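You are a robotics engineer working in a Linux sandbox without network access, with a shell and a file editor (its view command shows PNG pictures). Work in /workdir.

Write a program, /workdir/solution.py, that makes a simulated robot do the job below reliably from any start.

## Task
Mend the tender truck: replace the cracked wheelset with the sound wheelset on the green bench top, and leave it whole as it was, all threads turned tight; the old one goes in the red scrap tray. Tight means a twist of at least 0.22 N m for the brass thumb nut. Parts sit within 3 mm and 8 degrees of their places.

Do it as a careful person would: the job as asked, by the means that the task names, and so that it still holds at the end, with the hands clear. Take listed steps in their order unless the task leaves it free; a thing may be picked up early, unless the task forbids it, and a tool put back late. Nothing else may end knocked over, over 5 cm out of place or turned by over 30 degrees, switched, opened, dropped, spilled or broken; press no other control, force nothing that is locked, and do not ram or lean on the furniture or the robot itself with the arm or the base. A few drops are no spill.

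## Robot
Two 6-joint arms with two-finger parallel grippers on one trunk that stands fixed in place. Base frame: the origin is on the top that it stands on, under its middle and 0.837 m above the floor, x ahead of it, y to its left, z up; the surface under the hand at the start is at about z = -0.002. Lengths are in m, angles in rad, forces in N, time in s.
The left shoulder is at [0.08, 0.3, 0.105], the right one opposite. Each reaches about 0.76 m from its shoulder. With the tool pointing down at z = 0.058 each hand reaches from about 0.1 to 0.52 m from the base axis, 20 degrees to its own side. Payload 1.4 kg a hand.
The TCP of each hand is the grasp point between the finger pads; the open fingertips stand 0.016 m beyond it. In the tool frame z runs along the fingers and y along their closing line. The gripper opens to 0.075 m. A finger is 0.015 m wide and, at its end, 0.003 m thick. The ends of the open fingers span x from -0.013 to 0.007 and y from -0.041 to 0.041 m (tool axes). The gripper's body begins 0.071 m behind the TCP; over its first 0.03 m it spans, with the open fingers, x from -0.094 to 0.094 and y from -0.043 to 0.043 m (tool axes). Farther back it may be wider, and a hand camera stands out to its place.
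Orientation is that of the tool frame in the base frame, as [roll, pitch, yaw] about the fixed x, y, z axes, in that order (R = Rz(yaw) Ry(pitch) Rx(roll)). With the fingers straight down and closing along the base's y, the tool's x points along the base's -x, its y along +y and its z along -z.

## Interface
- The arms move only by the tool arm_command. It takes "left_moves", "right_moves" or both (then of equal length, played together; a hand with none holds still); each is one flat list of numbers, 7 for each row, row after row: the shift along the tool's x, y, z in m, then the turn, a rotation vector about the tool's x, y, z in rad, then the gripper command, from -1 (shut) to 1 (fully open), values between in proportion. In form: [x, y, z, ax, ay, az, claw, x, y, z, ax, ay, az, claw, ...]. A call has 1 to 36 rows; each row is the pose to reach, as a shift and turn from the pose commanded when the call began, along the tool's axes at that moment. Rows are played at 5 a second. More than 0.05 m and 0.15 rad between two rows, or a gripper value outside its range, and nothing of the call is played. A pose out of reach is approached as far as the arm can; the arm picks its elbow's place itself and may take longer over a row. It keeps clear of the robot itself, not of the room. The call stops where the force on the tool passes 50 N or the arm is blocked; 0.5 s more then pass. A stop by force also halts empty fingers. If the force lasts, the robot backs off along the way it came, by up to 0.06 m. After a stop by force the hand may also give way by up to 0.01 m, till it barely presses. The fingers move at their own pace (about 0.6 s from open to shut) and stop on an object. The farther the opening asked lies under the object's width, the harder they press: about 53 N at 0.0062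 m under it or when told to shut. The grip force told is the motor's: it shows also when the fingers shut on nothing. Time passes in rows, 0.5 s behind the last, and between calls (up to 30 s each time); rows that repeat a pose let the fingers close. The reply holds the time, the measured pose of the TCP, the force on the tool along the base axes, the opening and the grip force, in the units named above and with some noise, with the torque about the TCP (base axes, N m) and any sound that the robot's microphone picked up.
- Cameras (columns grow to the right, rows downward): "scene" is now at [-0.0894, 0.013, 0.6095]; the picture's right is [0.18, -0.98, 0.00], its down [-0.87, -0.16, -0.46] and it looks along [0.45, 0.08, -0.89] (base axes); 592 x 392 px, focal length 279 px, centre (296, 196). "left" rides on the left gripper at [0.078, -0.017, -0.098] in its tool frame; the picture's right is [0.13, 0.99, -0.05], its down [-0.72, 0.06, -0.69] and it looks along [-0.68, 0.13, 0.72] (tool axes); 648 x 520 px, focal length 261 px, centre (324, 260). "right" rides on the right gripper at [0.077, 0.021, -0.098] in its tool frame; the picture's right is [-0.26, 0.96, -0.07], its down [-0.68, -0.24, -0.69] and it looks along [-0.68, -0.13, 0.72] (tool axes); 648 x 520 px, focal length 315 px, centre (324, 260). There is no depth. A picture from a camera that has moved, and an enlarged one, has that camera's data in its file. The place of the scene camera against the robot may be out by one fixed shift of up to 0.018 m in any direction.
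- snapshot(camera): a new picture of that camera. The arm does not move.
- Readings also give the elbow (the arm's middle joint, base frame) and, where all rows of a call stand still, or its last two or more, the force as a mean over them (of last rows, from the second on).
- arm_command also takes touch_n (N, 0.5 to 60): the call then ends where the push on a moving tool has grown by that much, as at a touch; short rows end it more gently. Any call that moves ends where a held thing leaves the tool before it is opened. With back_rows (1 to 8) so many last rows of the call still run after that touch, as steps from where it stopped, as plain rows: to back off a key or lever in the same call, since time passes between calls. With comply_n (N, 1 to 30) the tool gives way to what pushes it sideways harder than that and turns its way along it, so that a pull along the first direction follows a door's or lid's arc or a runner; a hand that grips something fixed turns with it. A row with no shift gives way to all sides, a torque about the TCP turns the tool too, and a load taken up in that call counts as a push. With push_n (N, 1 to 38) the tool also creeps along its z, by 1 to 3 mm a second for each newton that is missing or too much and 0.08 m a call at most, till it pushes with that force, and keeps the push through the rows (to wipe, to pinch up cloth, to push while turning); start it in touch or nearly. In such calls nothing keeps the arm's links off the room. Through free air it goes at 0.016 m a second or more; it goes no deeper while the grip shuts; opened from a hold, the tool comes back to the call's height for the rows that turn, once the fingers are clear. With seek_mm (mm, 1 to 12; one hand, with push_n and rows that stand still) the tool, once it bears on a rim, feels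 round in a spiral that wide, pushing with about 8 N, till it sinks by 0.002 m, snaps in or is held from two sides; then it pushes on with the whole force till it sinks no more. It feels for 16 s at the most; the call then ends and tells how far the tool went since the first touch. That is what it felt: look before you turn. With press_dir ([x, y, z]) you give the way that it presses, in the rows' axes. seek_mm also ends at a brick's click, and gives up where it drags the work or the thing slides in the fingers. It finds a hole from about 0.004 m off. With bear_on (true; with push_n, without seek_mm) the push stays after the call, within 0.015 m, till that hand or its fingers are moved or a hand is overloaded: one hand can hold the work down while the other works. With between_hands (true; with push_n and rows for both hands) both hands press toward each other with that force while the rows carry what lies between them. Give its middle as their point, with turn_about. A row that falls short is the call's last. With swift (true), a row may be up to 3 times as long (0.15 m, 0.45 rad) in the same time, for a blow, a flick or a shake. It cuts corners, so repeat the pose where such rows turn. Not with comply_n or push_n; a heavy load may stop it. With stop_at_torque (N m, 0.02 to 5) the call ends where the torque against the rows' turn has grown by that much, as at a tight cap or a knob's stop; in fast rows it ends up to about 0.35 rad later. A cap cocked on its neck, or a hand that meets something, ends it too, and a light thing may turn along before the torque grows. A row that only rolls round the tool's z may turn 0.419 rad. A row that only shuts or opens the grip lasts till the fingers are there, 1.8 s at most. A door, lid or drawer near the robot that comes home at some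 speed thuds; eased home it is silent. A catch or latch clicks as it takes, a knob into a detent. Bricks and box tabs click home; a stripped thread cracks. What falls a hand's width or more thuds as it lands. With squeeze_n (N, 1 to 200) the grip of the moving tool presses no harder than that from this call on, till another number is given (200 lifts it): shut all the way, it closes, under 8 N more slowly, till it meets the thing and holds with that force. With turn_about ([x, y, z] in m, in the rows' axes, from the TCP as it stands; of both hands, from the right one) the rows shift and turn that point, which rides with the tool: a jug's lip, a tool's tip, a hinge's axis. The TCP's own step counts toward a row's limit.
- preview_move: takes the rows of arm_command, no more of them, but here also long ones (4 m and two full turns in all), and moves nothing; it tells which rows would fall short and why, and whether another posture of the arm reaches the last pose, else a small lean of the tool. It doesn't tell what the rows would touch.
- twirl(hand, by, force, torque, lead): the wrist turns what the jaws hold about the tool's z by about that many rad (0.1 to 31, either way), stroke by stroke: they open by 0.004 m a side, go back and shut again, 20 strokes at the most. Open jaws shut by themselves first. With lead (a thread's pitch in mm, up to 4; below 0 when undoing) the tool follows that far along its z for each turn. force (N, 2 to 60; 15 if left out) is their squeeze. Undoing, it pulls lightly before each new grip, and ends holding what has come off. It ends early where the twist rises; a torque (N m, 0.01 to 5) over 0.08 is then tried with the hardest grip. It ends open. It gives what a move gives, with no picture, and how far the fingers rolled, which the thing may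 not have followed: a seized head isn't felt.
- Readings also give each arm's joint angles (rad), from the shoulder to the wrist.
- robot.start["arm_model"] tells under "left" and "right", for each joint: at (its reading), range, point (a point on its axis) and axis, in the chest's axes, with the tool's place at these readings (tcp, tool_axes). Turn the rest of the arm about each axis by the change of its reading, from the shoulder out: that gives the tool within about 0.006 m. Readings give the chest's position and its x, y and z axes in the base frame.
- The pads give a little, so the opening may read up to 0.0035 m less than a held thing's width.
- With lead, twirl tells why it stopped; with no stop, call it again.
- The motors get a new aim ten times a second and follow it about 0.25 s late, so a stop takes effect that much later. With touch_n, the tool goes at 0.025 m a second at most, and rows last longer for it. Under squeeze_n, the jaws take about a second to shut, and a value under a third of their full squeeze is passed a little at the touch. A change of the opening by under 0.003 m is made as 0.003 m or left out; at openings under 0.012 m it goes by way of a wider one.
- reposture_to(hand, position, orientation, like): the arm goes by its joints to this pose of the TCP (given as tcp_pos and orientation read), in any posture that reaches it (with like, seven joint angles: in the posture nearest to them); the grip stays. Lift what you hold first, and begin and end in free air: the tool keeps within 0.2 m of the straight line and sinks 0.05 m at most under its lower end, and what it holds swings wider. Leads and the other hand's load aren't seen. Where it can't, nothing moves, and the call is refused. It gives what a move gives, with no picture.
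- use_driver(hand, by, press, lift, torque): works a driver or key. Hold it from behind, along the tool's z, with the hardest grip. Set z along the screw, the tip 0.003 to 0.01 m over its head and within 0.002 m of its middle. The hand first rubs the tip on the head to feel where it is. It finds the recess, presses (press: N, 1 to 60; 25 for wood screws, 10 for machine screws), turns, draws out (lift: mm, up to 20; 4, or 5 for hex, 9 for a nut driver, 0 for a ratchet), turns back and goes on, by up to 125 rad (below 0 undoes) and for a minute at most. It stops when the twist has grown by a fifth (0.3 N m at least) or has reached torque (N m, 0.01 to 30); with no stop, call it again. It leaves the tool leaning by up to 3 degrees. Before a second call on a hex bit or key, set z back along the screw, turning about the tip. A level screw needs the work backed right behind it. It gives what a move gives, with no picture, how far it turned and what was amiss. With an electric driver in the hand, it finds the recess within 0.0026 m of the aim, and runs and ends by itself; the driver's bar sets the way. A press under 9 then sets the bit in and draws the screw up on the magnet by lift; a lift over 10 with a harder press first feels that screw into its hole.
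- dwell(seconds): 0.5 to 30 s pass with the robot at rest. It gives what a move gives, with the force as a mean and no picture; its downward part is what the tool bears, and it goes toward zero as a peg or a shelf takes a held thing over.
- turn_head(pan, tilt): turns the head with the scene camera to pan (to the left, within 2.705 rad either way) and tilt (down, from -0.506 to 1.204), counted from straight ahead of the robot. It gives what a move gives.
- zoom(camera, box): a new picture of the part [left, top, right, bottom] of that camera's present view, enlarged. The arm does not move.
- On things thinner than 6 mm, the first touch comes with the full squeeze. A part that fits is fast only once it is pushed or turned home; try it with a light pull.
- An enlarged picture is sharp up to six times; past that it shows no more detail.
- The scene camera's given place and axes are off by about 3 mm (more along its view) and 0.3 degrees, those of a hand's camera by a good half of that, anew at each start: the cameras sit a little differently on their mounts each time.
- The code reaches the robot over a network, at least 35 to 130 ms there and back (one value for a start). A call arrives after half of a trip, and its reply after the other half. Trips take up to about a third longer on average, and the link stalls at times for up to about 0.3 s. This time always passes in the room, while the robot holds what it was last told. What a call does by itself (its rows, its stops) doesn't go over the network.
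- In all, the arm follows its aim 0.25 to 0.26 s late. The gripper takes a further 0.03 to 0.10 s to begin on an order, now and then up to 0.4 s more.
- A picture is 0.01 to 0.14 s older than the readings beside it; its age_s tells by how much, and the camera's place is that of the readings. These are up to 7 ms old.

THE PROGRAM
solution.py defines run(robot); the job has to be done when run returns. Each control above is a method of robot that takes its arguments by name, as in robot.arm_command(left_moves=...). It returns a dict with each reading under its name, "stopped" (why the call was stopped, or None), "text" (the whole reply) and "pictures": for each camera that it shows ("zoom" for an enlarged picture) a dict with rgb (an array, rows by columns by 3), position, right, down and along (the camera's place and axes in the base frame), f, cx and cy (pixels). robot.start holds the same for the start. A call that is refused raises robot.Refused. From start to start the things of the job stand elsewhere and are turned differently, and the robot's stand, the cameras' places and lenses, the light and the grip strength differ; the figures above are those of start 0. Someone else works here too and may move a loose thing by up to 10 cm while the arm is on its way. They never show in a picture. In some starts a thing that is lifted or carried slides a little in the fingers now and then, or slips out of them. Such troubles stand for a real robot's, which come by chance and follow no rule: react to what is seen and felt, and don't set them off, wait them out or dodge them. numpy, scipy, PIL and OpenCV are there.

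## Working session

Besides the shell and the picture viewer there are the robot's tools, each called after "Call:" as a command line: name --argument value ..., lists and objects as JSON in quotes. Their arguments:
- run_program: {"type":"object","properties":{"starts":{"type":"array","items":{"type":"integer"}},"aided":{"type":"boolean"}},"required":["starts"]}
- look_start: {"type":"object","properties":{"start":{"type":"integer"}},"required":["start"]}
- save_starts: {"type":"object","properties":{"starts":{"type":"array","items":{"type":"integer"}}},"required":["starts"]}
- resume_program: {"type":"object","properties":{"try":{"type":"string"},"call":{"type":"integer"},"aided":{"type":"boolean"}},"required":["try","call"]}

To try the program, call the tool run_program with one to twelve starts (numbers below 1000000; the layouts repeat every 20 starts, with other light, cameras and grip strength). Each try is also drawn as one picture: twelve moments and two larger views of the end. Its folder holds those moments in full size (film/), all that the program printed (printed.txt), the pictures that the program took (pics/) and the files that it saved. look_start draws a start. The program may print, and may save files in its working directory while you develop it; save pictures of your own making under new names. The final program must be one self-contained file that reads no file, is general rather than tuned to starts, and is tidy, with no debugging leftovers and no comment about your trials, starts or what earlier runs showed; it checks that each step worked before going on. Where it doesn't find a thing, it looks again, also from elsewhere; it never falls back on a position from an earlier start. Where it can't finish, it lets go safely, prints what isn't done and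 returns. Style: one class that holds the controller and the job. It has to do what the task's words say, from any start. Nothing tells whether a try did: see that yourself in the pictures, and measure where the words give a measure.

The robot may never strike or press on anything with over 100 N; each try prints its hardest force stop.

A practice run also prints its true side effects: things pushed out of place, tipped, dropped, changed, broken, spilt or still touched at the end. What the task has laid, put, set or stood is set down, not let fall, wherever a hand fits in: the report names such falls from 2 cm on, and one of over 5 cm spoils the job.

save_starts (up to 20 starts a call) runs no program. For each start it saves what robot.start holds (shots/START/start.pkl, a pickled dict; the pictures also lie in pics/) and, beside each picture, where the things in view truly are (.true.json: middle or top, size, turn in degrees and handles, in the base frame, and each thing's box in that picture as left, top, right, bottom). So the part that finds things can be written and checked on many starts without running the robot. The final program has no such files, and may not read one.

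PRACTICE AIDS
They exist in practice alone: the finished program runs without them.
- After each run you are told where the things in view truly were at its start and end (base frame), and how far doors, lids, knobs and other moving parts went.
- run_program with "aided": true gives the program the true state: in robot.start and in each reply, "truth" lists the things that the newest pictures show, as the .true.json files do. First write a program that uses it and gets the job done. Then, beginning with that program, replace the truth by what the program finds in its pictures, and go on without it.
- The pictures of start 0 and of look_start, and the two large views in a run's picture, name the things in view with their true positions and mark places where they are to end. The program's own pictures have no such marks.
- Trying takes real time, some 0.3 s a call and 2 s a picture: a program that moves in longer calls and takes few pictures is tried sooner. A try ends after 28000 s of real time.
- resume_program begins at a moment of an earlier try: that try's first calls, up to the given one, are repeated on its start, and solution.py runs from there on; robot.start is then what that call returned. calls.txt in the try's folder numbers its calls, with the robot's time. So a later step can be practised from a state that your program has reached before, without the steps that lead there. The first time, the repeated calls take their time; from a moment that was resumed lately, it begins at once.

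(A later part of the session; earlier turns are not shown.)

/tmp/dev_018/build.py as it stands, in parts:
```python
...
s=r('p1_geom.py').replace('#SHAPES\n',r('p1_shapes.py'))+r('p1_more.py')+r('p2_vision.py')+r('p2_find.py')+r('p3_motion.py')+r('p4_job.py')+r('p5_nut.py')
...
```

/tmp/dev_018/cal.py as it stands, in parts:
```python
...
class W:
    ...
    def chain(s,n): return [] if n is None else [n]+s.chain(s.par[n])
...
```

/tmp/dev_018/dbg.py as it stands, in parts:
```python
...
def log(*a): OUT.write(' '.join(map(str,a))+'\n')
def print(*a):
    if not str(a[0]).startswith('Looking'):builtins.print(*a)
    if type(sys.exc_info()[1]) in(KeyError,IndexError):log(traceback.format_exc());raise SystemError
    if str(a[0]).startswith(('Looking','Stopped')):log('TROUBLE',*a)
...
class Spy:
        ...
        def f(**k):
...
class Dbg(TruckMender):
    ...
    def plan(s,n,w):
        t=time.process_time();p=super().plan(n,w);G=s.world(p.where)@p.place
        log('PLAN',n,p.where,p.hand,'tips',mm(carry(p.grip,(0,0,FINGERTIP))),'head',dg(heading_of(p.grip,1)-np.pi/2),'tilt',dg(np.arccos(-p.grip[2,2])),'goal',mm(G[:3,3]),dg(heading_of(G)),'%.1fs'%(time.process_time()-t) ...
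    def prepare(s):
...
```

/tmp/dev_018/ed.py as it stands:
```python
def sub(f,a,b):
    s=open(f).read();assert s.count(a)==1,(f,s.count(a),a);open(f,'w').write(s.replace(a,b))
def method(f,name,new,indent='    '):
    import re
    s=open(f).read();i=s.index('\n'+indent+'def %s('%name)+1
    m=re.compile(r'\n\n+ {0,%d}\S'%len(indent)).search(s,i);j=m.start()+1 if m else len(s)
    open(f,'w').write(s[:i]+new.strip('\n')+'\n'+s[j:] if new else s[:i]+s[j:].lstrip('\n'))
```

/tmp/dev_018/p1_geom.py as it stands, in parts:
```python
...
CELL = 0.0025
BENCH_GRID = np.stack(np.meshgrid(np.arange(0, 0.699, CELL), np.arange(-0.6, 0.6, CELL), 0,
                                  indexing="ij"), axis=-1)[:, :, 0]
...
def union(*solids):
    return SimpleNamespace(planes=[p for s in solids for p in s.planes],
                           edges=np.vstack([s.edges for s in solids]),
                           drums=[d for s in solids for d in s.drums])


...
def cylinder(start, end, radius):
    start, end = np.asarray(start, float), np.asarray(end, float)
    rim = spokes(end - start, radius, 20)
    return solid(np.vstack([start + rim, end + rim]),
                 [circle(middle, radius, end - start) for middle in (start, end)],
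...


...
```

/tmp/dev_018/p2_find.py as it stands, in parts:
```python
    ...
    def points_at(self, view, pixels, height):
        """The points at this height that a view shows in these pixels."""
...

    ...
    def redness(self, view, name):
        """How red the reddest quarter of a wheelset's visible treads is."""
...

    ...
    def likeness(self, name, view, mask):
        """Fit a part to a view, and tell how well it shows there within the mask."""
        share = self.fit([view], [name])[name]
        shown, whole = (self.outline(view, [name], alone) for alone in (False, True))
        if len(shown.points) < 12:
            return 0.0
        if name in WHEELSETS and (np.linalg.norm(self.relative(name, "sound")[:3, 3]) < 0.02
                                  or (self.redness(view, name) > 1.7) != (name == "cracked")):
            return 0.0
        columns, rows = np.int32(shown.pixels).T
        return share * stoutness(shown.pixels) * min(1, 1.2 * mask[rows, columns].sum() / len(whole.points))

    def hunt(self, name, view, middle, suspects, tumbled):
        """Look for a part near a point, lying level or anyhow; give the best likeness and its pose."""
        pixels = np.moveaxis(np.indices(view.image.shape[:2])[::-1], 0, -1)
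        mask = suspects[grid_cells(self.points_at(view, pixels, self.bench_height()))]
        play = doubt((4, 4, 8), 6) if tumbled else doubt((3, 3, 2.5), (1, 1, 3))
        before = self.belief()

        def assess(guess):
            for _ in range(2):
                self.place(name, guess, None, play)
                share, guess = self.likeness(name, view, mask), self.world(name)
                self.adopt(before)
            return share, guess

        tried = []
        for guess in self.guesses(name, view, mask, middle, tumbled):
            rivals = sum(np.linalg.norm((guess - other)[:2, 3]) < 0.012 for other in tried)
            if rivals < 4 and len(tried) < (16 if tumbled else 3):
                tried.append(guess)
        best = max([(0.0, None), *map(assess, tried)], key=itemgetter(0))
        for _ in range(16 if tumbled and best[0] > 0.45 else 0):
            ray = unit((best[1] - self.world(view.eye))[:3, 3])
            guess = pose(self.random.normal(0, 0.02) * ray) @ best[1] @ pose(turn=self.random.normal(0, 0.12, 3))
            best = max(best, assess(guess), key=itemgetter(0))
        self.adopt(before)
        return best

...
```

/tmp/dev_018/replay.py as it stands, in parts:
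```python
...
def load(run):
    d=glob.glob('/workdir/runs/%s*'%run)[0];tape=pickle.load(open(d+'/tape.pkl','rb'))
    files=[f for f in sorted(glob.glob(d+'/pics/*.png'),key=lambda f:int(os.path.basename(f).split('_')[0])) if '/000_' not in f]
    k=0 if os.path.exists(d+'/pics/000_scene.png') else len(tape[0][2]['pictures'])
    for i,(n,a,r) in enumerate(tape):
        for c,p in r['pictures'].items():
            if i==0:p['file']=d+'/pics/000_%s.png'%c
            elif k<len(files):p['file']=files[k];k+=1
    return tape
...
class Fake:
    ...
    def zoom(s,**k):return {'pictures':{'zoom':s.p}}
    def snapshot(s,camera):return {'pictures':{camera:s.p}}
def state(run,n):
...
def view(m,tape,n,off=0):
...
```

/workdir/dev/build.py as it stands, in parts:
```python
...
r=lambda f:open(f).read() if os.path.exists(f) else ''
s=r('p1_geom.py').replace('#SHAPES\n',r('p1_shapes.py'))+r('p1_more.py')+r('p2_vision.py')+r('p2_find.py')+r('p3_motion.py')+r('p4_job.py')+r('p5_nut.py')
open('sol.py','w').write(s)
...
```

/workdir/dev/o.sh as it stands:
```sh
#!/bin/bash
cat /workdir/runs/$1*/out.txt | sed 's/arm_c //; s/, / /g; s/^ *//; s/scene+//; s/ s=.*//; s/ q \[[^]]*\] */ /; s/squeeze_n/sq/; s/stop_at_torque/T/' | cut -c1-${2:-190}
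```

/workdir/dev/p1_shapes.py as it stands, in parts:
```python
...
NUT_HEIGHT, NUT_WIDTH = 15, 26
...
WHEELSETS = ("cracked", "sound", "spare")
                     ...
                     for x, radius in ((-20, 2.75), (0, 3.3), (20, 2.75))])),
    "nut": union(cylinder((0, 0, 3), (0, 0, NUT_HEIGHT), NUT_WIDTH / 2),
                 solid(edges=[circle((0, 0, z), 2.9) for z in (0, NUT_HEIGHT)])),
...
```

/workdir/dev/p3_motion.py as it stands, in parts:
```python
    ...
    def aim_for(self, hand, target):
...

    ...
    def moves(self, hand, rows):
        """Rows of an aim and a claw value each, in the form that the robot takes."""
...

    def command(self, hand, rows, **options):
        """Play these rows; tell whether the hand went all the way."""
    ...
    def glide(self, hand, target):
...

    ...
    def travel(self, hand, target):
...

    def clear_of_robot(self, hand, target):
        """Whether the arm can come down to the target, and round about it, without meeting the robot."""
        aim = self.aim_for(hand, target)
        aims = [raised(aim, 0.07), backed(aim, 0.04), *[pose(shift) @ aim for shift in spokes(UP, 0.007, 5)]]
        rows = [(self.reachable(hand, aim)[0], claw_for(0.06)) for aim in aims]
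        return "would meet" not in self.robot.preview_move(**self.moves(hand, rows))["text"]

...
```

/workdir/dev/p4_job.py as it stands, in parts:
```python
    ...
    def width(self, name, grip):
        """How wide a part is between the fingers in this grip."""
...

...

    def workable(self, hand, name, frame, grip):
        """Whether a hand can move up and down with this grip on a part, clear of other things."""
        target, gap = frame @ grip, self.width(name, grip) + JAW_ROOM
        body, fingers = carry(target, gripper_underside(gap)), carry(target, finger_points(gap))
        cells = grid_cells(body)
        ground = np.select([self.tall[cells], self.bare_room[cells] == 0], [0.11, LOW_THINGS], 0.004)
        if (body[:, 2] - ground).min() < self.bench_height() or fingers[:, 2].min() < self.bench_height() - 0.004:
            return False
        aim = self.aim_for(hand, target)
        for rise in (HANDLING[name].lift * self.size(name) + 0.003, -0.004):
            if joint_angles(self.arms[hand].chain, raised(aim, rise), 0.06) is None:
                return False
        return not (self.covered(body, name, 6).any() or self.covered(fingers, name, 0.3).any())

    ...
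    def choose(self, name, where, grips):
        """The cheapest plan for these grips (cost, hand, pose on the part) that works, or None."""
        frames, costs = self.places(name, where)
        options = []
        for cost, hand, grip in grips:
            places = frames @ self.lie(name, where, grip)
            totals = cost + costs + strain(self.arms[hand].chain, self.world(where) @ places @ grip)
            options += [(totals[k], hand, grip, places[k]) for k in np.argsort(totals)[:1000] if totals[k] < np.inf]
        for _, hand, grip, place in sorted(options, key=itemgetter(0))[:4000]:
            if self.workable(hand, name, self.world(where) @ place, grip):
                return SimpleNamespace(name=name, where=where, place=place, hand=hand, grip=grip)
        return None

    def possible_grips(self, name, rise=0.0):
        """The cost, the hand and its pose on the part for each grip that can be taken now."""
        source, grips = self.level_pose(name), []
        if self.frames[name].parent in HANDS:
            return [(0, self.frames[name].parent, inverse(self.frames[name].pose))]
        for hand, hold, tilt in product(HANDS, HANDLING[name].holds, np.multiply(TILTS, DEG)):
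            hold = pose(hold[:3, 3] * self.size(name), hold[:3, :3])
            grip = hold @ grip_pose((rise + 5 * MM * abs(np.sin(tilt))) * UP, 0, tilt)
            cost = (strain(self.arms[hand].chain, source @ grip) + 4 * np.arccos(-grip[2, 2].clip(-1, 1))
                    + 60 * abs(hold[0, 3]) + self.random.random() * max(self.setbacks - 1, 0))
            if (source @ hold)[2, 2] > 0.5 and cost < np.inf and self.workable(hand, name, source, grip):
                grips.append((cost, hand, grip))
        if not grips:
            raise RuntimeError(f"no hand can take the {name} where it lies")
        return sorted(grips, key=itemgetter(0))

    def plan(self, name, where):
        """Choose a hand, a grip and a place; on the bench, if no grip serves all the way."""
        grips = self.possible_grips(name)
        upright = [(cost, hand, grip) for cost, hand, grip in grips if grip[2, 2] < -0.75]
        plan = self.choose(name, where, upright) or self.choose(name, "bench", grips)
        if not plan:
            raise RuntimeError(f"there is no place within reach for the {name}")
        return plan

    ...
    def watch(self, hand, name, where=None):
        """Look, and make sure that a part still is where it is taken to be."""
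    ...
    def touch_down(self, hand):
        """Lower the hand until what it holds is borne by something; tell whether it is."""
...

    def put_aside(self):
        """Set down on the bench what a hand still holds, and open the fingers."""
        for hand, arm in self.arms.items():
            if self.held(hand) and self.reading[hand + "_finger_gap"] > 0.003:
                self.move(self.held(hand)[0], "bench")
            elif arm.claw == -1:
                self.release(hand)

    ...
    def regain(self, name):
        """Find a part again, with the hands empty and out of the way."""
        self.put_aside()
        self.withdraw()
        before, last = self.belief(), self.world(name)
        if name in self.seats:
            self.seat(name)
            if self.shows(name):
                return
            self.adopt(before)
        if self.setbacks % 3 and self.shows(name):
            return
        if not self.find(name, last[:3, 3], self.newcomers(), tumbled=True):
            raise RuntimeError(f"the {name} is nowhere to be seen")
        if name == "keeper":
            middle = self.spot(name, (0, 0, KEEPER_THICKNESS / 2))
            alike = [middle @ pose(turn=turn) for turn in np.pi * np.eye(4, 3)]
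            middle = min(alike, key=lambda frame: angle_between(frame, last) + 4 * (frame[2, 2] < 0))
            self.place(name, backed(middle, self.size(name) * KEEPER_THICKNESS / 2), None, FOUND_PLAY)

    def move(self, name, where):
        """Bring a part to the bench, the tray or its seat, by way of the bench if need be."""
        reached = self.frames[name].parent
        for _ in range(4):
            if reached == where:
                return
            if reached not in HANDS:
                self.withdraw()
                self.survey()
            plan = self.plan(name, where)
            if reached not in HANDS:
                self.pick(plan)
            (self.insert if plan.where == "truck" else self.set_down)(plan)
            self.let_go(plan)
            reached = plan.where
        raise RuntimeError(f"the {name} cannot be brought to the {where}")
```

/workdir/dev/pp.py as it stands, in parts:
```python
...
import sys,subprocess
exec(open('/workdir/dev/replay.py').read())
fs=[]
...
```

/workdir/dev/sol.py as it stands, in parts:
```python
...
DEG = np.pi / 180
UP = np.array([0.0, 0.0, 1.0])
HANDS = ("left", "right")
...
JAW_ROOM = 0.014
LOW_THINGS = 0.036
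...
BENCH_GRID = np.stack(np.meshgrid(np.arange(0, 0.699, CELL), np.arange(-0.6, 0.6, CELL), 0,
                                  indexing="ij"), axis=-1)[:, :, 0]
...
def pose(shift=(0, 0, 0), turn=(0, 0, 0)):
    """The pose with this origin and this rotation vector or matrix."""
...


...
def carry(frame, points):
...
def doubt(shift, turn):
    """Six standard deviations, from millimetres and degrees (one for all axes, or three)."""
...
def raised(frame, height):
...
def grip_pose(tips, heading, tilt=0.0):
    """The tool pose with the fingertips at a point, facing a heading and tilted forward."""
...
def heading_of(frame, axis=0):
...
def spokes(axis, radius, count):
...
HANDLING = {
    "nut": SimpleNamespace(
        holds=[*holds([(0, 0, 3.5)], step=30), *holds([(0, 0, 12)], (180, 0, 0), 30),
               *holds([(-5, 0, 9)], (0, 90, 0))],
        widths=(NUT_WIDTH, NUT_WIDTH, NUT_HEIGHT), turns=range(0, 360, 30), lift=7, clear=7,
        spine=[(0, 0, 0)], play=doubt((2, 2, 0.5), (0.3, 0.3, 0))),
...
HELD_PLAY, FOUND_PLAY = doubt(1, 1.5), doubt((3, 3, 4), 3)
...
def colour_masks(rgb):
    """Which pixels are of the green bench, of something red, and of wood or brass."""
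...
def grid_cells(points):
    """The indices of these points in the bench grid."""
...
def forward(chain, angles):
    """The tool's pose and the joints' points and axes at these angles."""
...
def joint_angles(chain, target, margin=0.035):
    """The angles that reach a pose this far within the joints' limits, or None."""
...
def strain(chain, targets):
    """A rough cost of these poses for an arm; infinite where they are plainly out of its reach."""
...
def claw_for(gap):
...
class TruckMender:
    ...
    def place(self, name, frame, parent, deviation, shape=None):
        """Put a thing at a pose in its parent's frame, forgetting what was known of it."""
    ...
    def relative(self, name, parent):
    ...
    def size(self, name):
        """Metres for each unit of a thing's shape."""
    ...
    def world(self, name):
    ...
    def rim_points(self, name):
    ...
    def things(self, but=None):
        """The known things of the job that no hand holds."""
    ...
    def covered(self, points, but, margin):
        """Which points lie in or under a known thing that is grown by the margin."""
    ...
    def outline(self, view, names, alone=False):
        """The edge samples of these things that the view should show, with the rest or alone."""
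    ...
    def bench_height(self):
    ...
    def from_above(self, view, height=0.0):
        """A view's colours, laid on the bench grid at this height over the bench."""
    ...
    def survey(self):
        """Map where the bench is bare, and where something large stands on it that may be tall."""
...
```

```bash
cd /workdir/dev && cat > e2.py <<'E'
from ed import *
method('p3_motion.py','clear_of_robot','''
    def clear_of_robot(self, hand, angles):
        """Whether the arm can go to these joint angles, and round about there, without meeting the robot."""
        arm = self.arms[hand]
        now = np.array(self.reading[hand + "_joint angles"])[arm.chain.used]
        aims = [forward(arm.chain, step)[0] for step in np.linspace(now, angles, 4)]
        rows = [(aim, 1) for aim in aims + [pose(shift) @ aims[-1] for shift in spokes(UP, 0.008, 5)]]
        return "would meet" not in self.robot.preview_move(**self.moves(hand, rows))["text"]
''')
method('p4_job.py','workable','''
    def workable(self, hand, name, target, width):
        """Whether a hand can work up and down at a part, round this width, clear of other things."""
        body, fingers = (carry(target, points(width + JAW_ROOM)) for points in (gripper_underside, finger_points))
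        cells = grid_cells(body)
        ground = np.select([self.tall[cells], self.bare_room[cells] == 0], [0.11, LOW_THINGS], 0.004)
        if min((body[:, 2] - ground).min(), fingers[:, 2].min() + 0.004) < self.bench_height():
            return False
        aim = self.aim_for(hand, target)
        for rise in (HANDLING[name].lift * self.size(name) + 0.003, -0.004):
            angles = joint_angles(self.arms[hand].chain, raised(aim, rise), 0.06)
            if angles is None:
                return False
        if self.covered(body, name, 6).any() or self.covered(fingers, name, 0.3).any():
            return False
        return self.clear_of_robot(hand, angles)
''')
method('p4_job.py','places','''
    def parking_places(self, name):
        """Free frames on the bench for a part; the cheap ones have a short, bare lane to the truck."""
        spots, turns = BENCH_GRID[::6, ::6].reshape(-1, 3), np.arange(0, 360, 30) * DEG
        spots = spots[(np.linalg.norm(spots, axis=1) > 0.12) & (np.abs(spots[:, 1]) < 0.12 + spots[:, 0])]
        truck = self.relative("truck", "bench")
        poses = np.array([pose(turn=(heading_of(truck) + turn) * UP) for turn in turns])
        spines = spots[:, None, None] + [carry(frame, HANDLING[name].spine) * self.size(name) for frame in poses]
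        lanes = truck[:3, 3] * (1, 1, 0) - spots
        room = np.array([self.bare_room[grid_cells(spines + share * lanes[:, None, None])].min(2)
                         for share in np.linspace(0, 1, 16)])
        costs = (np.linalg.norm(lanes, axis=1)[:, None] * (8 + 30 * (room < 0.03).mean(0))
                 + 80 * (0.06 - room[0]).clip(0))
        if name == "nut":
            frames, rivals = self.parking_places("keeper")
            lane = np.linspace(truck[:2, 3], frames[rivals.argmin(), :2, 3], 16)
            costs += 80 * (0.12 - cKDTree(lane).query(spots[:, None, :2])[0]).clip(0)
        else:
            costs += np.sin(turns) ** 2
        free = room[0] > 0.036
        return (np.array([pose(spot) for spot in spots])[:, None] @ poses)[free], costs[free]

    def places(self, name, where):
        """The frames on which a part may be put in the truck, the tray or on the bench, with costs."""
        if where == "bench":
            return self.parking_places(name)
        if where == "tray":
            turns = np.arange(0, 360, 30) * DEG
            return np.array([pose(turn=turn * UP) for turn in turns]), 2 * np.sin(turns) ** 2
        seat, turns = np.multiply(self.seats[name], self.size(name)), HANDLING[name].turns
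        return np.array([pose(seat, turn * DEG * UP) for turn in turns]), np.zeros(len(turns))
''')
sub('p4_job.py','self.workable(hand, name, self.world(where) @ place, grip)','self.workable(hand, name, self.world(where) @ place @ grip, self.width(name, grip))')
sub('p4_job.py','''            if (source @ hold)[2, 2] > 0.5 and cost < np.inf and self.workable(hand, name, source, grip):
                grips.append((cost, hand, grip))
        if not grips:
            raise RuntimeError(f"no hand can take the {name} where it lies")
''','''            if ((source @ hold)[2, 2] > 0.5 and cost < np.inf
                    and self.workable(hand, name, source @ grip, self.width(name, grip))):
                grips.append((cost, hand, grip))
''')
method('p4_job.py','plan','''
    def plan(self, name, where):
        """Choose a hand, a grip and a place; on the bench, if no grip serves all the way."""
        grips = self.possible_grips(name)
        upright = [(cost, hand, grip) for cost, hand, grip in grips if grip[2, 2] < -0.75]
        return self.choose(name, where, upright) or self.choose(name, "bench", grips)
''')
sub('p4_job.py','''    def put_aside(self):''','''    def draw_clear(self, name):
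        """Press the fingertips on a part that no grip gets round, and draw it toward free room."""
        points = self.rim_points(name)
        top = np.r_[points[:, :2].mean(0), points[:, 2].max()]
        shift = max(spokes(UP, 0.05, 16), key=lambda way: sum(
            self.bare_room[grid_cells(points + share * way)].clip(0, 0.015).sum() for share in (0.4, 0.7, 1)))
        options = []
        for hand, heading, tilt in product(HANDS, range(0, 360, 20), (0, 16, -16)):
            target = grip_pose(top, heading * DEG, tilt * DEG)
            options.append((strain(self.arms[hand].chain, target) + abs(tilt) / 8, hand, target))
        for cost, hand, target in sorted(options, key=itemgetter(0)):
            if cost < np.inf and all(self.workable(hand, name, end, 0) for end in (target, pose(shift) @ target)):
                break
        else:
            return
        arm = self.arms[hand]
        arm.claw = claw_for(JAW_ROOM)
        self.travel(hand, raised(target, 0.03))
        self.watch(hand, name)
        self.glide(hand, raised(target, 0.004))
        if self.touch_down(hand):
            rows = [(pose(share * shift) @ arm.aim, arm.claw) for share in np.linspace(-0.4, 1, 30).clip(0)]
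            self.command(hand, rows, push_n=5)
            self.place(name, pose(shift) @ self.world(name), None, FOUND_PLAY)
            arm.aim = arm.read
        self.rise(hand, 0.03)

    def put_aside(self):''')
sub('p4_job.py','''            plan = self.plan(name, where)
            if reached not in HANDS:
''','''            plan = self.plan(name, where)
            if not plan:
                if reached in (None, "bench"):
                    self.draw_clear(name)
                raise LookupError(f"no hand could move the {name} from where it was")
            if reached not in HANDS:
''')
sub('dbg.py',"p=super().plan(n,w);G=s.world(p.where)@p.place","k=s.robot.n;p=super().plan(n,w)\n        if not p:return log('PLAN none',n)\n        G=s.world(p.where)@p.place")
sub('dbg.py',"'%.1fs'%(time.process_time()-t));return p","'%.1fs'%(time.process_time()-t),s.robot.n-k);return p")
sub('replay.py',"    def snapshot(s,camera)","    def preview_move(s,**k):s.n+=1;return {'text':''}\n    def snapshot(s,camera)")
E
python3 e2.py; python3 build.py
cat > t13.py <<'E'
exec(open('/workdir/dev/replay.py').read())
Dbg.DRAW=False;ims=[]
for run in sys.argv[1:]:
    T=load(run);n=min(int(f.split('state')[-1][:-4]) for f in glob.glob('/workdir/runs/%s/state*'%run));m=state(run+'/'[:0],n) if 0 else None
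    m=Dbg.__new__(Dbg);vars(m).update(pickle.load(open('/workdir/runs/%s/state%d.pkl'%(run,n),'rb')));m.robot=Fake();m.setbacks=0
    k=[i for i,t in enumerate(T[:14]) if t[0]=='snapshot' and t[1]['camera']=='scene'][-1];v=view(m,T,k);m.survey();im=np.uint8(m.from_above(v).clip(0,255))[...,::-1].copy();print(run)
    for name in('nut','keeper'):
        p=m.plan(name,'bench');m.place(name,p.place,'bench',doubt(0,0));im[grid_cells(m.rim_points(name))]=(0,255,255)
        m.bare_room=np.minimum(m.bare_room,np.linalg.norm(BENCH_GRID-m.world(name)[:3,3],axis=2)-.016).clip(0)
    ims.append(cv2.resize(im[:200,90:390][::-1,::-1],None,fx=1.2,fy=1.2))
while len(ims)%4:ims.append(ims[0]*0)
cv2.imwrite('/tmp/a.png',np.vstack([np.hstack(ims[i:i+4]) for i in range(0,len(ims),4)]))
E
sed -i "s#glob.glob('/workdir/runs/%s\*'%run)\[0\]#sorted(glob.glob('/workdir/runs/%s*'%run))[0]#" replay.py
OMP_NUM_THREADS=1 python3 t13.py 018_start{20,21,2,23,24,25} 017_start{6,7,8,9,10} 018_start31 017_start{12,13,14,15,16} 018_start17 017_start18 018_start19 | sed 's/tips.*tilt//; s/PLAN//; s/, / /g' | paste - - -
```

```text
018_start20	 nut bench left  0.0 goal [135.0 120.0 -2.3] -4.1 1.1s 96	 keeper bench left  0.0 goal [195.0 15.0 -2.3] -94.1 0.6s 31
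018_start21	 nut bench right  0.0 goal [135.0 75.0 -3.5] 27.8 1.2s 107	 keeper bench right  0.0 goal [150.0 -60.0 -3.5] -92.2 0.6s 33
018_start2	 nut bench right  0.0 goal [120.0 60.0 -3.0] 61.3 1.0s 86	 keeper bench right  0.0 goal [210.0 -30.0 -3.0] -88.7 0.6s 28
018_start23	 nut bench right  0.0 goal [105.0 75.0 -3.8] 25.7 1.0s 94	 keeper bench right  0.0 goal [180.0 -30.0 -3.8] -94.3 0.6s 31
018_start24	 nut bench right  0.0 goal [90.0 90.0 -3.8] 31.1 1.1s 105	 keeper bench right  0.0 goal [135.0 -30.0 -3.8] -88.9 0.5s 34
018_start25	 nut bench left  0.0 goal [105.0 -105.0 -1.9] -28.3 1.2s 113	 keeper bench left  0.0 goal [135.0 30.0 -1.9] -88.3 0.6s 33
017_start6	 nut bench right  0.0 goal [120.0 -45.0 -6.3] 35.3 1.1s 92	 keeper bench right  0.0 goal [195.0 45.0 -6.3] -84.7 0.7s 31
017_start7	 nut bench right  0.0 goal [75.0 105.0 -5.3] 32.2 1.1s 112	 keeper bench left  0.0 goal [120.0 -15.0 -5.3] -87.8 0.6s 35
017_start8	 nut bench left  0.0 goal [120.0 -30.0 -3.6] -53.8 1.1s 101	 keeper bench left  0.0 goal [180.0 60.0 -3.6] -83.8 0.6s 31
017_start9	 nut bench right  0.0 goal [90.0 90.0 -2.5] 31.8 1.1s 100	 keeper bench left  0.0 goal [180.0 0.0 -2.5] -88.2 0.5s 31
017_start10	 nut bench right  0.0 goal [120.0 60.0 -5.0] 4.4 1.0s 79	 keeper bench right  0.0 goal [225.0 0.0 -5.0] -85.6 0.6s 27
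018_start31	 nut bench right  0.0 goal [105.0 60.0 -3.8] 35.8 1.2s 108	 keeper bench right  0.0 goal [165.0 -45.0 -3.8] -84.2 0.6s 33
017_start12	 nut bench left  0.0 goal [105.0 -75.0 -4.0] -27.5 1.2s 102	 keeper bench left  0.0 goal [195.0 15.0 -4.0] -87.5 0.6s 31
017_start13	 nut bench right  0.0 goal [60.0 105.0 -7.5] 26.7 1.1s 107	 keeper bench right  0.0 goal [90.0 -90.0 -7.5] -93.3 0.6s 33
017_start14	 nut bench left  0.0 goal [120.0 -30.0 -4.9] -65.4 1.0s 78	 keeper bench left  8.0 goal [225.0 30.0 -4.9] -95.4 0.6s 26
017_start15	 nut bench left  0.0 goal [90.0 -105.0 -4.7] -30.6 1.1s 115	 keeper bench left  0.0 goal [135.0 15.0 -4.7] -90.6 0.5s 34
017_start16	 nut bench right  0.0 goal [75.0 -105.0 -6.0] 34.0 1.1s 94	 keeper bench right  0.0 goal [165.0 -0.0 -6.0] -86.0 0.6s 30
018_start17	 nut bench right  0.0 goal [150.0 15.0 -2.4] 29.7 1.1s 82	 keeper bench right  0.0 goal [210.0 -90.0 -2.4] -90.3 0.7s 36
017_start18	 nut bench left  8.0 goal [120.0 -60.0 -4.7] -23.6 1.0s 75	 keeper bench left  8.0 goal [225.0 0.0 -4.7] -83.6 0.7s 26
018_start19	 nut bench right  0.0 goal [105.0 60.0 -3.2] 59.1 1.3s 101	 keeper bench right  0.0 goal [180.0 -30.0 -3.2] -90.9 0.7s 33
```

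View /tmp/a.png

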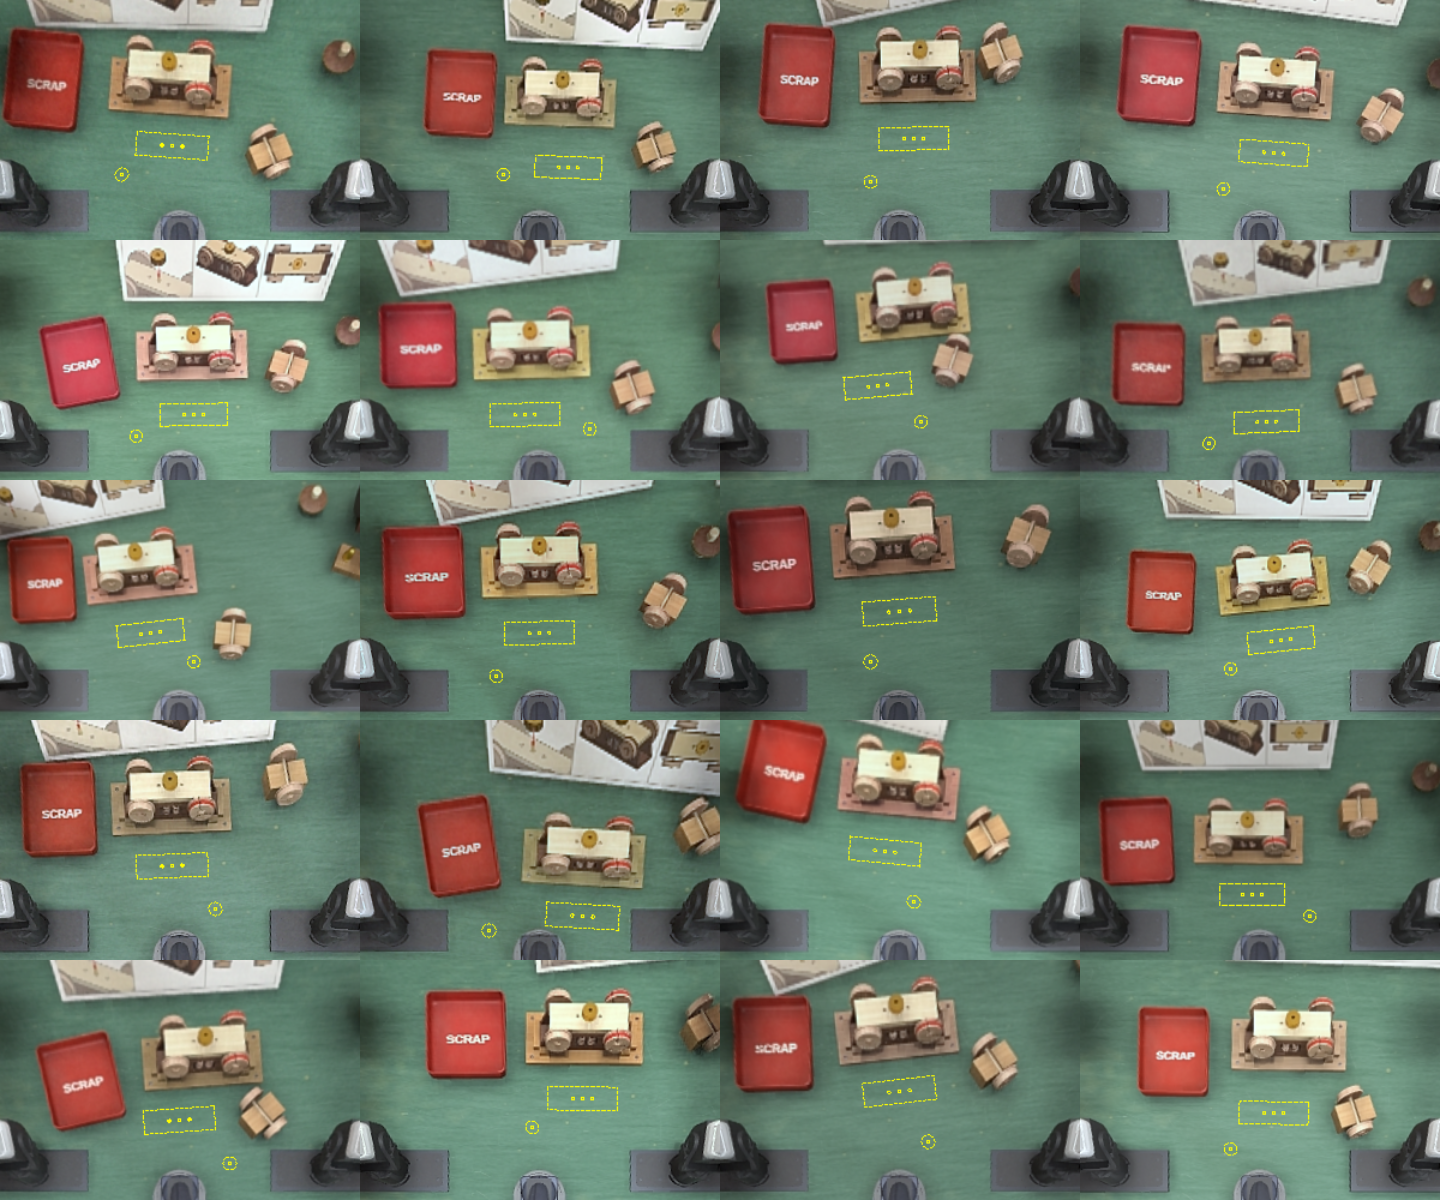

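```bash
cd /workdir/dev; cat > e3.py <<'E'
from ed import *
sub('p1_geom.py','np.arange(0, 0.699, CELL)','np.arange(-0.1, 0.699, CELL)')
sub('p4_job.py','''                 + 80 * (0.06 - room[0]).clip(0))''','''                 + 80 * (0.06 - room[0]).clip(0) + 15 * (0.16 - spots[:, :1]).clip(0))''')
sub('p1_shapes.py','''    "nut": union(cylinder((0, 0, 3), (0, 0, NUT_HEIGHT), NUT_WIDTH / 2),''','''    "nut": union(cylinder((0, 0, 3), (0, 0, NUT_HEIGHT), NUT_WIDTH / 2), cylinder((0, 0, 0), (0, 0, 3), 7),''')
sub('p2_find.py','''        if name in WHEELSETS and (np.linalg.norm(self.relative(name, "sound")[:3, 3]) < 0.02
                                  or (self.redness(view, name) > 1.7) != (name == "cracked")):
''','''        if name in WHEELSETS and (self.redness(view, name) > 1.7) != (name == "cracked"):
''')
sub('p2_find.py','''    def hunt(self, name, view, middle, suspects, tumbled):
        """Look for a part near a point, lying level or anyhow; give the best likeness and its pose."""
        pixels = np.moveaxis(np.indices(view.image.shape[:2])[::-1], 0, -1)
        mask = suspects[grid_cells(self.points_at(view, pixels, self.bench_height()))]
''','''    def unclaimed(self, name, view, suspects):
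        """The pixels that show these cells of the bench grid, less those on the edges of other things."""
        pixels = np.moveaxis(np.indices(view.image.shape[:2])[::-1], 0, -1)
        mask = np.uint8(suspects[grid_cells(self.points_at(view, pixels, self.bench_height()))])
        known = self.outline(view, self.things(name))
        halves = known.normals[:, ::-1] * [-0.5, 0.5] * known.lengths[:, None]
        strokes = np.stack([known.pixels - halves, known.pixels + halves], axis=1)
        return cv2.polylines(mask, list(np.int32(strokes + 0.5)), False, 0, 3) > 0

    def hunt(self, name, view, middle, suspects, tumbled):
        """Look for a part near a point, lying level or anyhow; give the best likeness and its pose."""
        mask = self.unclaimed(name, view, suspects)
''')
method('p2_find.py','newcomers','''
    def newcomers(self, near):
        """The cells of the bench grid with something on them that is new, or near this point."""
        floor = self.from_above(self.view("scene"))
        changed = np.abs(cv2.GaussianBlur(floor - self.first_sight, (0, 0), 1)).max(2) > 22
        nearby = np.linalg.norm((BENCH_GRID - near)[..., :2], axis=2) < 0.1
        return (changed | nearby) & ~colour_masks(floor).green
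''')
sub('p4_job.py','self.newcomers(), tumbled','self.newcomers(last[:3, 3]), tumbled')
E
python3 e3.py; python3 build.py; cd ../runs; grep -h -A9 "is not where it was" 017_start*/out.txt 018_start{17,19}/out.txt | grep -E "TROUBLE|in truck" | cut -c1-150 | head -20; grep -h "PLAN" 018_start{17,19}/out.txt 017_start18/out.txt 017_start2/out.txt| grep bench | cut -c1-150; for s in 2 17 19 20 21 23 24 25 28 31 36; do awk -v s=$s '/SAVED/{st=$2} /hunt@/{h=h" "$1":"$4} /REGAINED None/{getline; print s,st,$1,h,$(NF-4),$(NF-2),$(NF-1),$NF;h=""} /STEP/{h=""}' 018_start$s/out.txt | sed 's/hunt@//g'; done
```

```text
TROUBLE LookupError: the nut is not where it was
    nut in truck [37.0, -89.6, -55.5] [-0.1, 0.1, 83.5] | true [0.251, -0.045, 0.006] 1.0 0 err [1.5, -0.0, -1.5]
TROUBLE LookupError: the nut is not where it was
    nut in truck [0.6, -0.6, 31.6] [0.9, -0.2, 30.4] | true [0.333, -0.039, 0.096] -18.0 2 err [1.6, 0.9, -0.2]
TROUBLE LookupError: the nut is not where it was
    nut in truck [-0.3, 3.7, 27.9] [2.2, 0.7, 29.0] | true [0.337, -0.04, 0.094] -19.0 2 err [1.5, 2.9, -1.7]
TROUBLE LookupError: the nut is not where it was
    nut in truck [2.0, -0.6, 29.3] [1.2, 1.2, -0.3] | true [0.332, -0.044, 0.095] -48.0 3 err [2.3, 4.4, -1.4]
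TROUBLE LookupError: the nut is not where it was
    nut in truck [0.5, -0.2, 28.7] [1.2, 2.0, -0.5] | true [0.335, -0.043, 0.095] -48.0 3 err [-0.1, 4.8, -2.3]
TROUBLE LookupError: the nut is not where it was
    nut in truck [1.2, 9.8, 34.9] [-4.5, -1.8, -30.3] | true [0.333, -0.045, 0.097] -78.0 2 err [12.7, 6.8, 2.8]
TROUBLE LookupError: the nut is not where it was
    nut in truck [3.4, 5.3, 27.5] [0.4, 0.1, 29.0] | true [0.339, -0.053, 0.089] -18.0 4 err [1.5, 12.3, 2.9]
TROUBLE LookupError: the nut is not where it was
    nut in truck [-1.4, 1.5, 28.7] [0.9, 1.9, 29.3] | true [0.336, -0.051, 0.091] -18.0 5 err [0.4, 14.9, 2.2]
TROUBLE LookupError: the nut is not where it was
    nut in truck [12.8, 4.1, 30.1] [-1.3, 5.7, 29.4] | true [0.336, -0.055, 0.092] -18.0 5 err [3.9, 3.8, 2.6]
TROUBLE Looking again: the keeper is not where it was.
    keeper in truck [23.4, -203.1, -52.9] [0.4, -1.6, 0.4] | true [0.12, -0.117, 0.0] -89.0 0 err [-1.2, 0.8, 5.6]
PLAN nut bench right tips [0.0, 0.0, 3.7] head 30.0 tilt 0.0 goal [210.0, -60.0, -2.3] 59.7 1.0s
PLAN keeper bench right tips [0.0, 0.0, 2.1] head -180.0 tilt 0.0 goal [150.0, -30.0, -1.0] -90.3 0.8s
PLAN keeper bench right tips [0.0, 0.0, 2.1] head -180.0 tilt 0.0 goal [150.0, -30.0, -0.5] -90.3 0.8s
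PLAN nut bench right tips [0.0, 0.0, 3.6] head 30.0 tilt 0.0 goal [195.0, -45.0, -3.2] 59.3 1.3s
PLAN nut bench right tips [0.0, 0.0, 3.6] head 90.0 tilt 0.0 goal [180.0, 15.0, -1.8] -30.7 1.1s
PLAN keeper bench right tips [0.0, 0.0, 2.0] head -180.0 tilt 0.0 goal [120.0, -15.0, -0.9] -90.7 0.7s
PLAN keeper bench right tips [20.4, 0.0, 3.4] head -180.0 tilt 16.0 goal [120.0, -15.0, -0.8] -90.8 0.4s
PLAN nut bench left tips [0.0, 0.0, 4.5] head -60.0 tilt 8.0 goal [225.0, 15.0, -4.7] 6.4 0.5s
PLAN keeper bench left tips [0.0, 0.0, 2.8] head 0.0 tilt 8.0 goal [150.0, -0.0, -4.7] -83.6 0.1s
PLAN nut bench right tips [0.0, 0.0, 3.6] head 30.0 tilt 0.0 goal [210.0, -30.0, -3.3] 61.3 0.5s
PLAN keeper bench right tips [0.0, 0.0, 2.1] head -180.0 tilt 0.0 goal [135.0, -15.0, -3.0] -88.7 0.1s
2 146 nut  152:0.91 0 [1.2, 0.3, -0.3]
17 316 keeper  321:0.95 0 [-1.2, 0.8, 5.6]
17 323 keeper  0 [-1.2, 0.8, 5.6]
17 328 keeper  332:0.94 0 [-0.6, 0.6, 3.6]
17 334 keeper  0 [-0.6, 0.6, 3.6]
17 339 keeper  0 [-0.6, 0.6, 3.6]
17 344 keeper  348:0.95 0 [-0.7, 0.7, 4.0]
17 350 keeper  0 [-0.7, 0.7, 4.0]
17 355 keeper  0 [-0.7, 0.7, 4.0]
17 360 keeper  364:0.95 0 [-0.7, 0.7, 3.9]
19 158 nut  164:0.93 0 [-2.8, 0.2, 6.9]
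19 209 keeper  215:0.98 0 [-3.1, 0.2, 8.0]
19 295 spare  301:0.78 11 [-1.2, 1.7, 6.0]
19 316 spare  322:0.75 30 [-2.6, 1.7, 6.6]
19 337 spare  342:0.56 343:0.48 344:0.36 345:0.49 346:0.65 347:0.42 348:0.49 349:0.65 11 [-17.7, 0.1, 22.5]
19 370 spare  376:0.76 33 [-4.4, -0.4, 8.5]
19 418 keeper  423:0.99 0 [-2.0, 0.7, 8.1]
19 440 keeper  0 [-2.0, 0.6, 7.8]
19 461 keeper  466:0.99 0 [-2.0, 0.7, 8.1]
19 483 keeper  0 [-2.0, 0.6, 7.8]
19 504 keeper  0 [-1.9, 0.6, 7.6]
19 525 keeper  530:0.99 0 [-2.0, 0.7, 8.1]
19 547 keeper  0 [-1.9, 0.7, 7.8]
19 568 keeper  0 [-1.9, 0.7, 7.9]
19 741 nut  747:0.91 0 [-2.9, -0.3, 8.1]
19 764 nut  0 [-1.1, -0.6, 5.1]
19 785 nut  790:0.95 0 [-2.9, -0.1, 8.1]
19 811 nut  817:0.93 0 [-3.3, -0.6, 8.2]
20 238 cracked  244:0.80 12 [1.2, 0.1, -1.3]
20 331 keeper  337:0.97 23 [1.2, 0.1, -0.5]
21 293 keeper  299:0.95 0 [-0.4, 0.3, 2.3]
23 176 keeper  182:0.98 0 [-1.7, 0.2, 5.2]
23 197 keeper  203:0.85 12 [-2.4, 1.2, 5.6]
23 219 keeper  224:0.99 19 [-1.3, 0.6, 5.0]
23 241 keeper  247:0.81 248:0.82 249:0.87 0 [-2.6, 3.5, 14.9]
23 386 keeper  392:0.97 159 [-2.5, -0.4, 5.0]
23 440 keeper  446:0.98 180 [12.1, 1.8, -16.5]
24 156 nut  162:0.96 21 [3.4, -0.0, -1.9]
24 213 keeper  219:0.98 160 [0.5, -0.2, 1.3]
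24 277 cracked  283:0.83 110 [0.8, 0.5, -0.8]
24 306 cracked  312:0.83 110 [0.7, 0.0, -0.7]
24 329 cracked  334:0.84 110 [0.9, -0.1, -0.8]
24 419 keeper  425:0.62 426:0.62 427:0.98 20 [0.5, -0.2, 1.5]
24 429 keeper  20 [0.5, -0.2, 1.5]
24 434 keeper  438:0.99 20 [0.4, -0.2, 1.5]
24 440 keeper  20 [0.4, -0.2, 1.5]
24 445 keeper  20 [0.4, -0.2, 1.5]
24 450 keeper  454:0.99 20 [0.4, -0.2, 1.5]
24 456 keeper  20 [0.4, -0.2, 1.5]
24 461 keeper  20 [0.4, -0.2, 1.5]
24 466 keeper  470:0.99 20 [0.4, -0.2, 1.5]
24 472 keeper  20 [0.4, -0.2, 1.5]
24 477 keeper  20 [0.4, -0.2, 1.5]
25 151 nut  157:0.86 180 [-0.7, -0.0, -0.5]
25 273 spare  279:0.51 280:0.44 281:0.46 282:0.65 11 [-14.5, -2.5, 21.3]
25 350 keeper  356:0.77 357:0.74 358:0.74 359:0.76 360:0.70 361:0.64 362:0.72 363:0.65 364:0.59 365:0.71 366:0.66 367:0.55 369:0.99 0 [-2.9, 4.1, 2.3]
28 186 keeper  192:0.92 0 [-0.5, 0.0, 1.6]
28 210 keeper  216:0.99 9 [-0.4, 0.3, 1.4]
31 285 keeper  291:0.95 6 [-0.2, 0.1, 3.1]
31 306 keeper  312:0.92 6 [-0.6, -0.3, 3.2]
31 330 keeper  335:0.97 0 [-1.2, 0.1, 3.5]
36 149 nut  155:0.94 0 [0.9, 0.3, -0.2]
36 170 nut  176:0.91 0 [0.4, -0.3, 0.3]
36 225 keeper  231:0.97 0 [-0.2, 0.5, 0.8]
36 246 keeper  252:0.98 4 [0.0, 0.7, 0.6]
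36 267 keeper  272:0.98 0 [0.4, -0.4, 1.6]
36 287 keeper  293:0.66 294:0.65 295:0.66 296:0.82 297:0.85 101 [-5.7, -4.5, 136.8]
36 301 keeper  306:0.58 307:0.76 308:0.66 309:0.77 310:0.65 311:0.72 312:0.64 313:0.42 314:0.66 317:0.11 319:0.82 101 [45.6, 50.9, 16.7]
```

```bash
cd /workdir/runs; awk '/STEP keeper truck/{p=1} p' 018_start17/out.txt | head -34 | sed 's/arm_c //; s/, / /g; s/ F \[.*//' | cut -c1-200; awk '/STEP nut truck/{p=1} p' 017_start2/out.txt | head -48 | sed 's/arm_c //; s/, / /g; s/ F \[.*//' | cut -c1-200
```

```text
STEP keeper truck
309 431s r n28 aim[266.8 -316.0 177.2]  at [268.9 -315.3 176.1]
PLAN keeper truck right tips [0.0 0.0 2.1] head -180.0 tilt 0.0 goal [330.7 -92.8 56.8] -90.3 0.5s
311 438s r n27 aim[151.6 -28.4 53.4]  at [152.0 -27.9 56.8]
   fit@313 scene+right keeper=0.77 s=1.0439
    keeper in right [44.3 28.3 56.5] [-1.1 7.9 178.9] hand err [18.9 42.4 0.6] [-2.1 -2.4 -0.8]
    keeper in truck [-58.9 -176.4 -55.2] [-0.1 0.0 0.2] | true [0.133 -0.085 0.0] -90.0 0 err [14.2 54.5 3.1]
314 440s r n5 aim[128.3 -72.9 35.9]  at [129.3 -72.1 36.2]
   fit@316 scene+right keeper=0.15 s=1.0432
   fit@316 scene+right keeper=0.15 s=1.0432
   fit@316 right+scene keeper=0.42 s=1.0444
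   fit@316 scene+right keeper=0.12 s=1.0442
   fit@316 right+scene keeper=0.41 s=1.0444
    keeper in right [0.4 0.7 37.9] [0.5 -0.1 -179.8] hand err [18.9 42.4 0.6] [-2.1 -2.4 -0.6]
    keeper in truck [-58.9 -176.4 -55.2] [-0.1 0.0 0.2] | true [0.12 -0.117 0.0] -89.0 0 err [27.2 86.5 3.1]
TROUBLE Looking again: the keeper is not where it was.
   SAVED 316
317 448s r n28 aim[248.8 -360.4 180.2]  at [250.1 -360.4 180.7]
   fit@318 scene keeper=0.34 s=1.0439
   fit@319 scene keeper=0.04 s=1.0441
   hunt@321 scene keeper 0.95 [120.3 -117.1 -3.6] 1.8
REGAINED None
    keeper in truck [23.4 -203.1 -52.9] [0.4 -1.6 0.4] | true [0.12 -0.117 0.0] -89.0 0 err [-1.2 0.8 5.6]
STEP keeper truck
PLAN keeper truck right tips [0.0 0.0 2.1] head -180.0 tilt 0.0 goal [330.9 -92.9 56.5] -90.3 0.4s
323 472s r n23 aim[99.4 -157.0 58.3]  at [100.2 -155.5 67.6]
TROUBLE Looking again: the right hand was held up on its way.
   SAVED 323
324 477s r n23 aim[248.8 -360.4 180.2]  at [249.1 -361.3 178.6]
   fit@325 scene keeper=0.34 s=1.0439
   fit@326 scene keeper=0.91 s=1.0431
REGAINED None
    keeper in truck [23.4 -203.1 -52.9] [0.4 -1.6 0.4] | true [0.12 -0.117 0.0] -89.0 0 err [-1.2 0.8 5.6]
STEP keeper truck
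STEP nut truck
307 457s r n24 aim[267.6 -329.6 183.7]  at [267.7 -329.7 181.2]
PLAN nut truck right tips [0.0 0.0 3.6] head 90.0 tilt 0.0 goal [335.5 -37.5 71.5] -58.7 0.5s
309 464s r n25 aim[209.8 -41.6 60.3]  at [211.7 -41.8 62.2]
   fit@311 scene+right nut=0.71 s=1.0345
    nut in right [2.5 2.1 60.3] [1.2 4.4 28.1] hand err [0.9 9.8 -4.0] [2.3 -1.6 4.1]
    nut in truck [-10.4 -121.2 -55.3] [-0.1 0.2 150.0] | true [0.207 -0.027 0.006] 40.0 0 err [3.2 -2.4 -0.4]
312 466s r n2 aim[209.2 -39.3 41.5]  at [208.7 -41.5 40.6]
   fit@314 scene+right nut=0.80 s=1.0345
    nut in right [-2.5 -0.8 38.9] [0.8 0.1 28.7] hand err [1.0 9.4 -4.1] [2.5 -1.1 4.2]
    nut in truck [-10.7 -121.1 -55.3] [-0.1 0.2 150.0] | true [0.207 -0.027 0.006] 40.0 0 err [3.2 -2.1 -0.4]
315 469s r n10 aim[209.2 -37.9 23.4]  at [209.8 -38.6 22.2]
   fit@317 scene+right nut=0.73 s=1.0345
    nut in right [1.1 -0.2 19.8] [-0.2 -0.1 28.5] hand err [0.7 9.8 -4.5] [2.5 -1.4 4.2]
    nut in truck [-10.3 -120.9 -55.3] [-0.1 0.2 150.0] | true [0.207 -0.027 0.006] 40.0 0 err [3.4 -2.5 -0.4]
318 470s r n1 aim[209.2 -37.9 23.4] {'squeeze_n': 200} at [209.5 -38.5 22.3]
319 472s r n4 aim[209.2 -37.9 33.6]  at [209.9 -39.4 29.2]
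   fit@321 scene+right nut=0.80 s=1.0345
    nut in right [0.5 -0.1 20.2] [-0.1 0.1 90.0] hand err [0.7 9.8 -4.5] [2.5 -1.4 4.2]
    nut in truck [-10.3 -120.9 -49.3] [-0.6 -0.1 88.5] | true [0.207 -0.028 0.013] 40.0 0 err [3.4 -1.5 -1.1]
322 476s r n14 aim[335.1 -47.0 111.5]  at [335.1 -46.5 110.8]
   fit@324 scene+right jig=0.83 truck=0.66 nut=0.42 keeper=0.94 sound=0.75 spare=0.76 s=1.0345
   fit@324 scene+right jig=0.83 truck=0.68 nut=0.17 keeper=0.96 sound=0.76 spare=0.76 s=1.0345
    nut in right [0.1 -0.1 20.2] [0.0 0.1 90.0] hand err [-1.0 8.5 -2.5] [1.8 -1.8 4.5]
    nut in truck [0.6 -0.6 31.6] [0.9 -0.2 30.4] | true [0.333 -0.039 0.096] -18.0 2 err [1.6 0.9 -0.2]
TROUBLE LookupError: the nut is not where it was
   SAVED 324
REGAINED right
    nut in truck [0.6 -0.6 31.6] [0.9 -0.2 30.4] | true [0.333 -0.039 0.096] -18.0 2 err [1.6 0.9 -0.2]
STEP nut truck
325 485s r n26 aim[268.8 -326.5 183.4]  at [267.5 -326.1 181.4]
PLAN nut truck right tips [-0.1 0.1 4.2] head 90.0 tilt 0.1 goal [335.5 -37.5 71.3] -58.7 0.0s
327 491s r n26 aim[336.4 -45.9 109.3]  at [338.2 -46.9 108.4]
   fit@329 scene+right jig=0.77 truck=0.59 nut=0.64 keeper=0.52 sound=0.58 spare=0.54 s=1.0345
   fit@329 scene+right jig=0.82 truck=0.72 nut=0.26 keeper=0.94 sound=0.75 spare=0.75 s=1.0345
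    nut in right [-1.5 2.2 21.0] [-0.0 -2.6 90.0] hand err [0.5 6.6 -2.7] [1.9 -2.0 4.2]
    nut in truck [-0.3 3.7 27.9] [2.2 0.7 29.0] | true [0.337 -0.04 0.094] -19.0 2 err [1.5 2.9 -1.7]
TROUBLE LookupError: the nut is not where it was
   SAVED 329
REGAINED right
    nut in truck [-0.3 3.7 27.9] [2.2 0.7 29.0] | true [0.337 -0.04 0.094] -19.0 2 err [1.5 2.9 -1.7]
STEP nut truck
330 500s r n26 aim[267.3 -324.6 183.5]  at [266.1 -324.0 181.6]
PLAN nut truck right tips [2.3 -1.3 4.9] head 90.0 tilt 2.3 goal [335.1 -37.4 71.7] -88.6 0.0s
332 506s r n26 aim[333.7 -46.7 110.6]  at [334.6 -49.8 109.5]
   fit@334 scene+right jig=0.83 truck=0.68 nut=0.25 keeper=0.95 sound=0.75 spare=0.77 s=1.0345
   fit@334 scene+right jig=0.83 truck=0.71 nut=0.24 keeper=0.97 sound=0.75 spare=0.77 s=1.0345
    nut in right [-0.6 3.5 21.7] [-0.3 -3.7 90.0] hand err [-0.5 5.4 -2.1] [1.9 -2.2 4.2]
```

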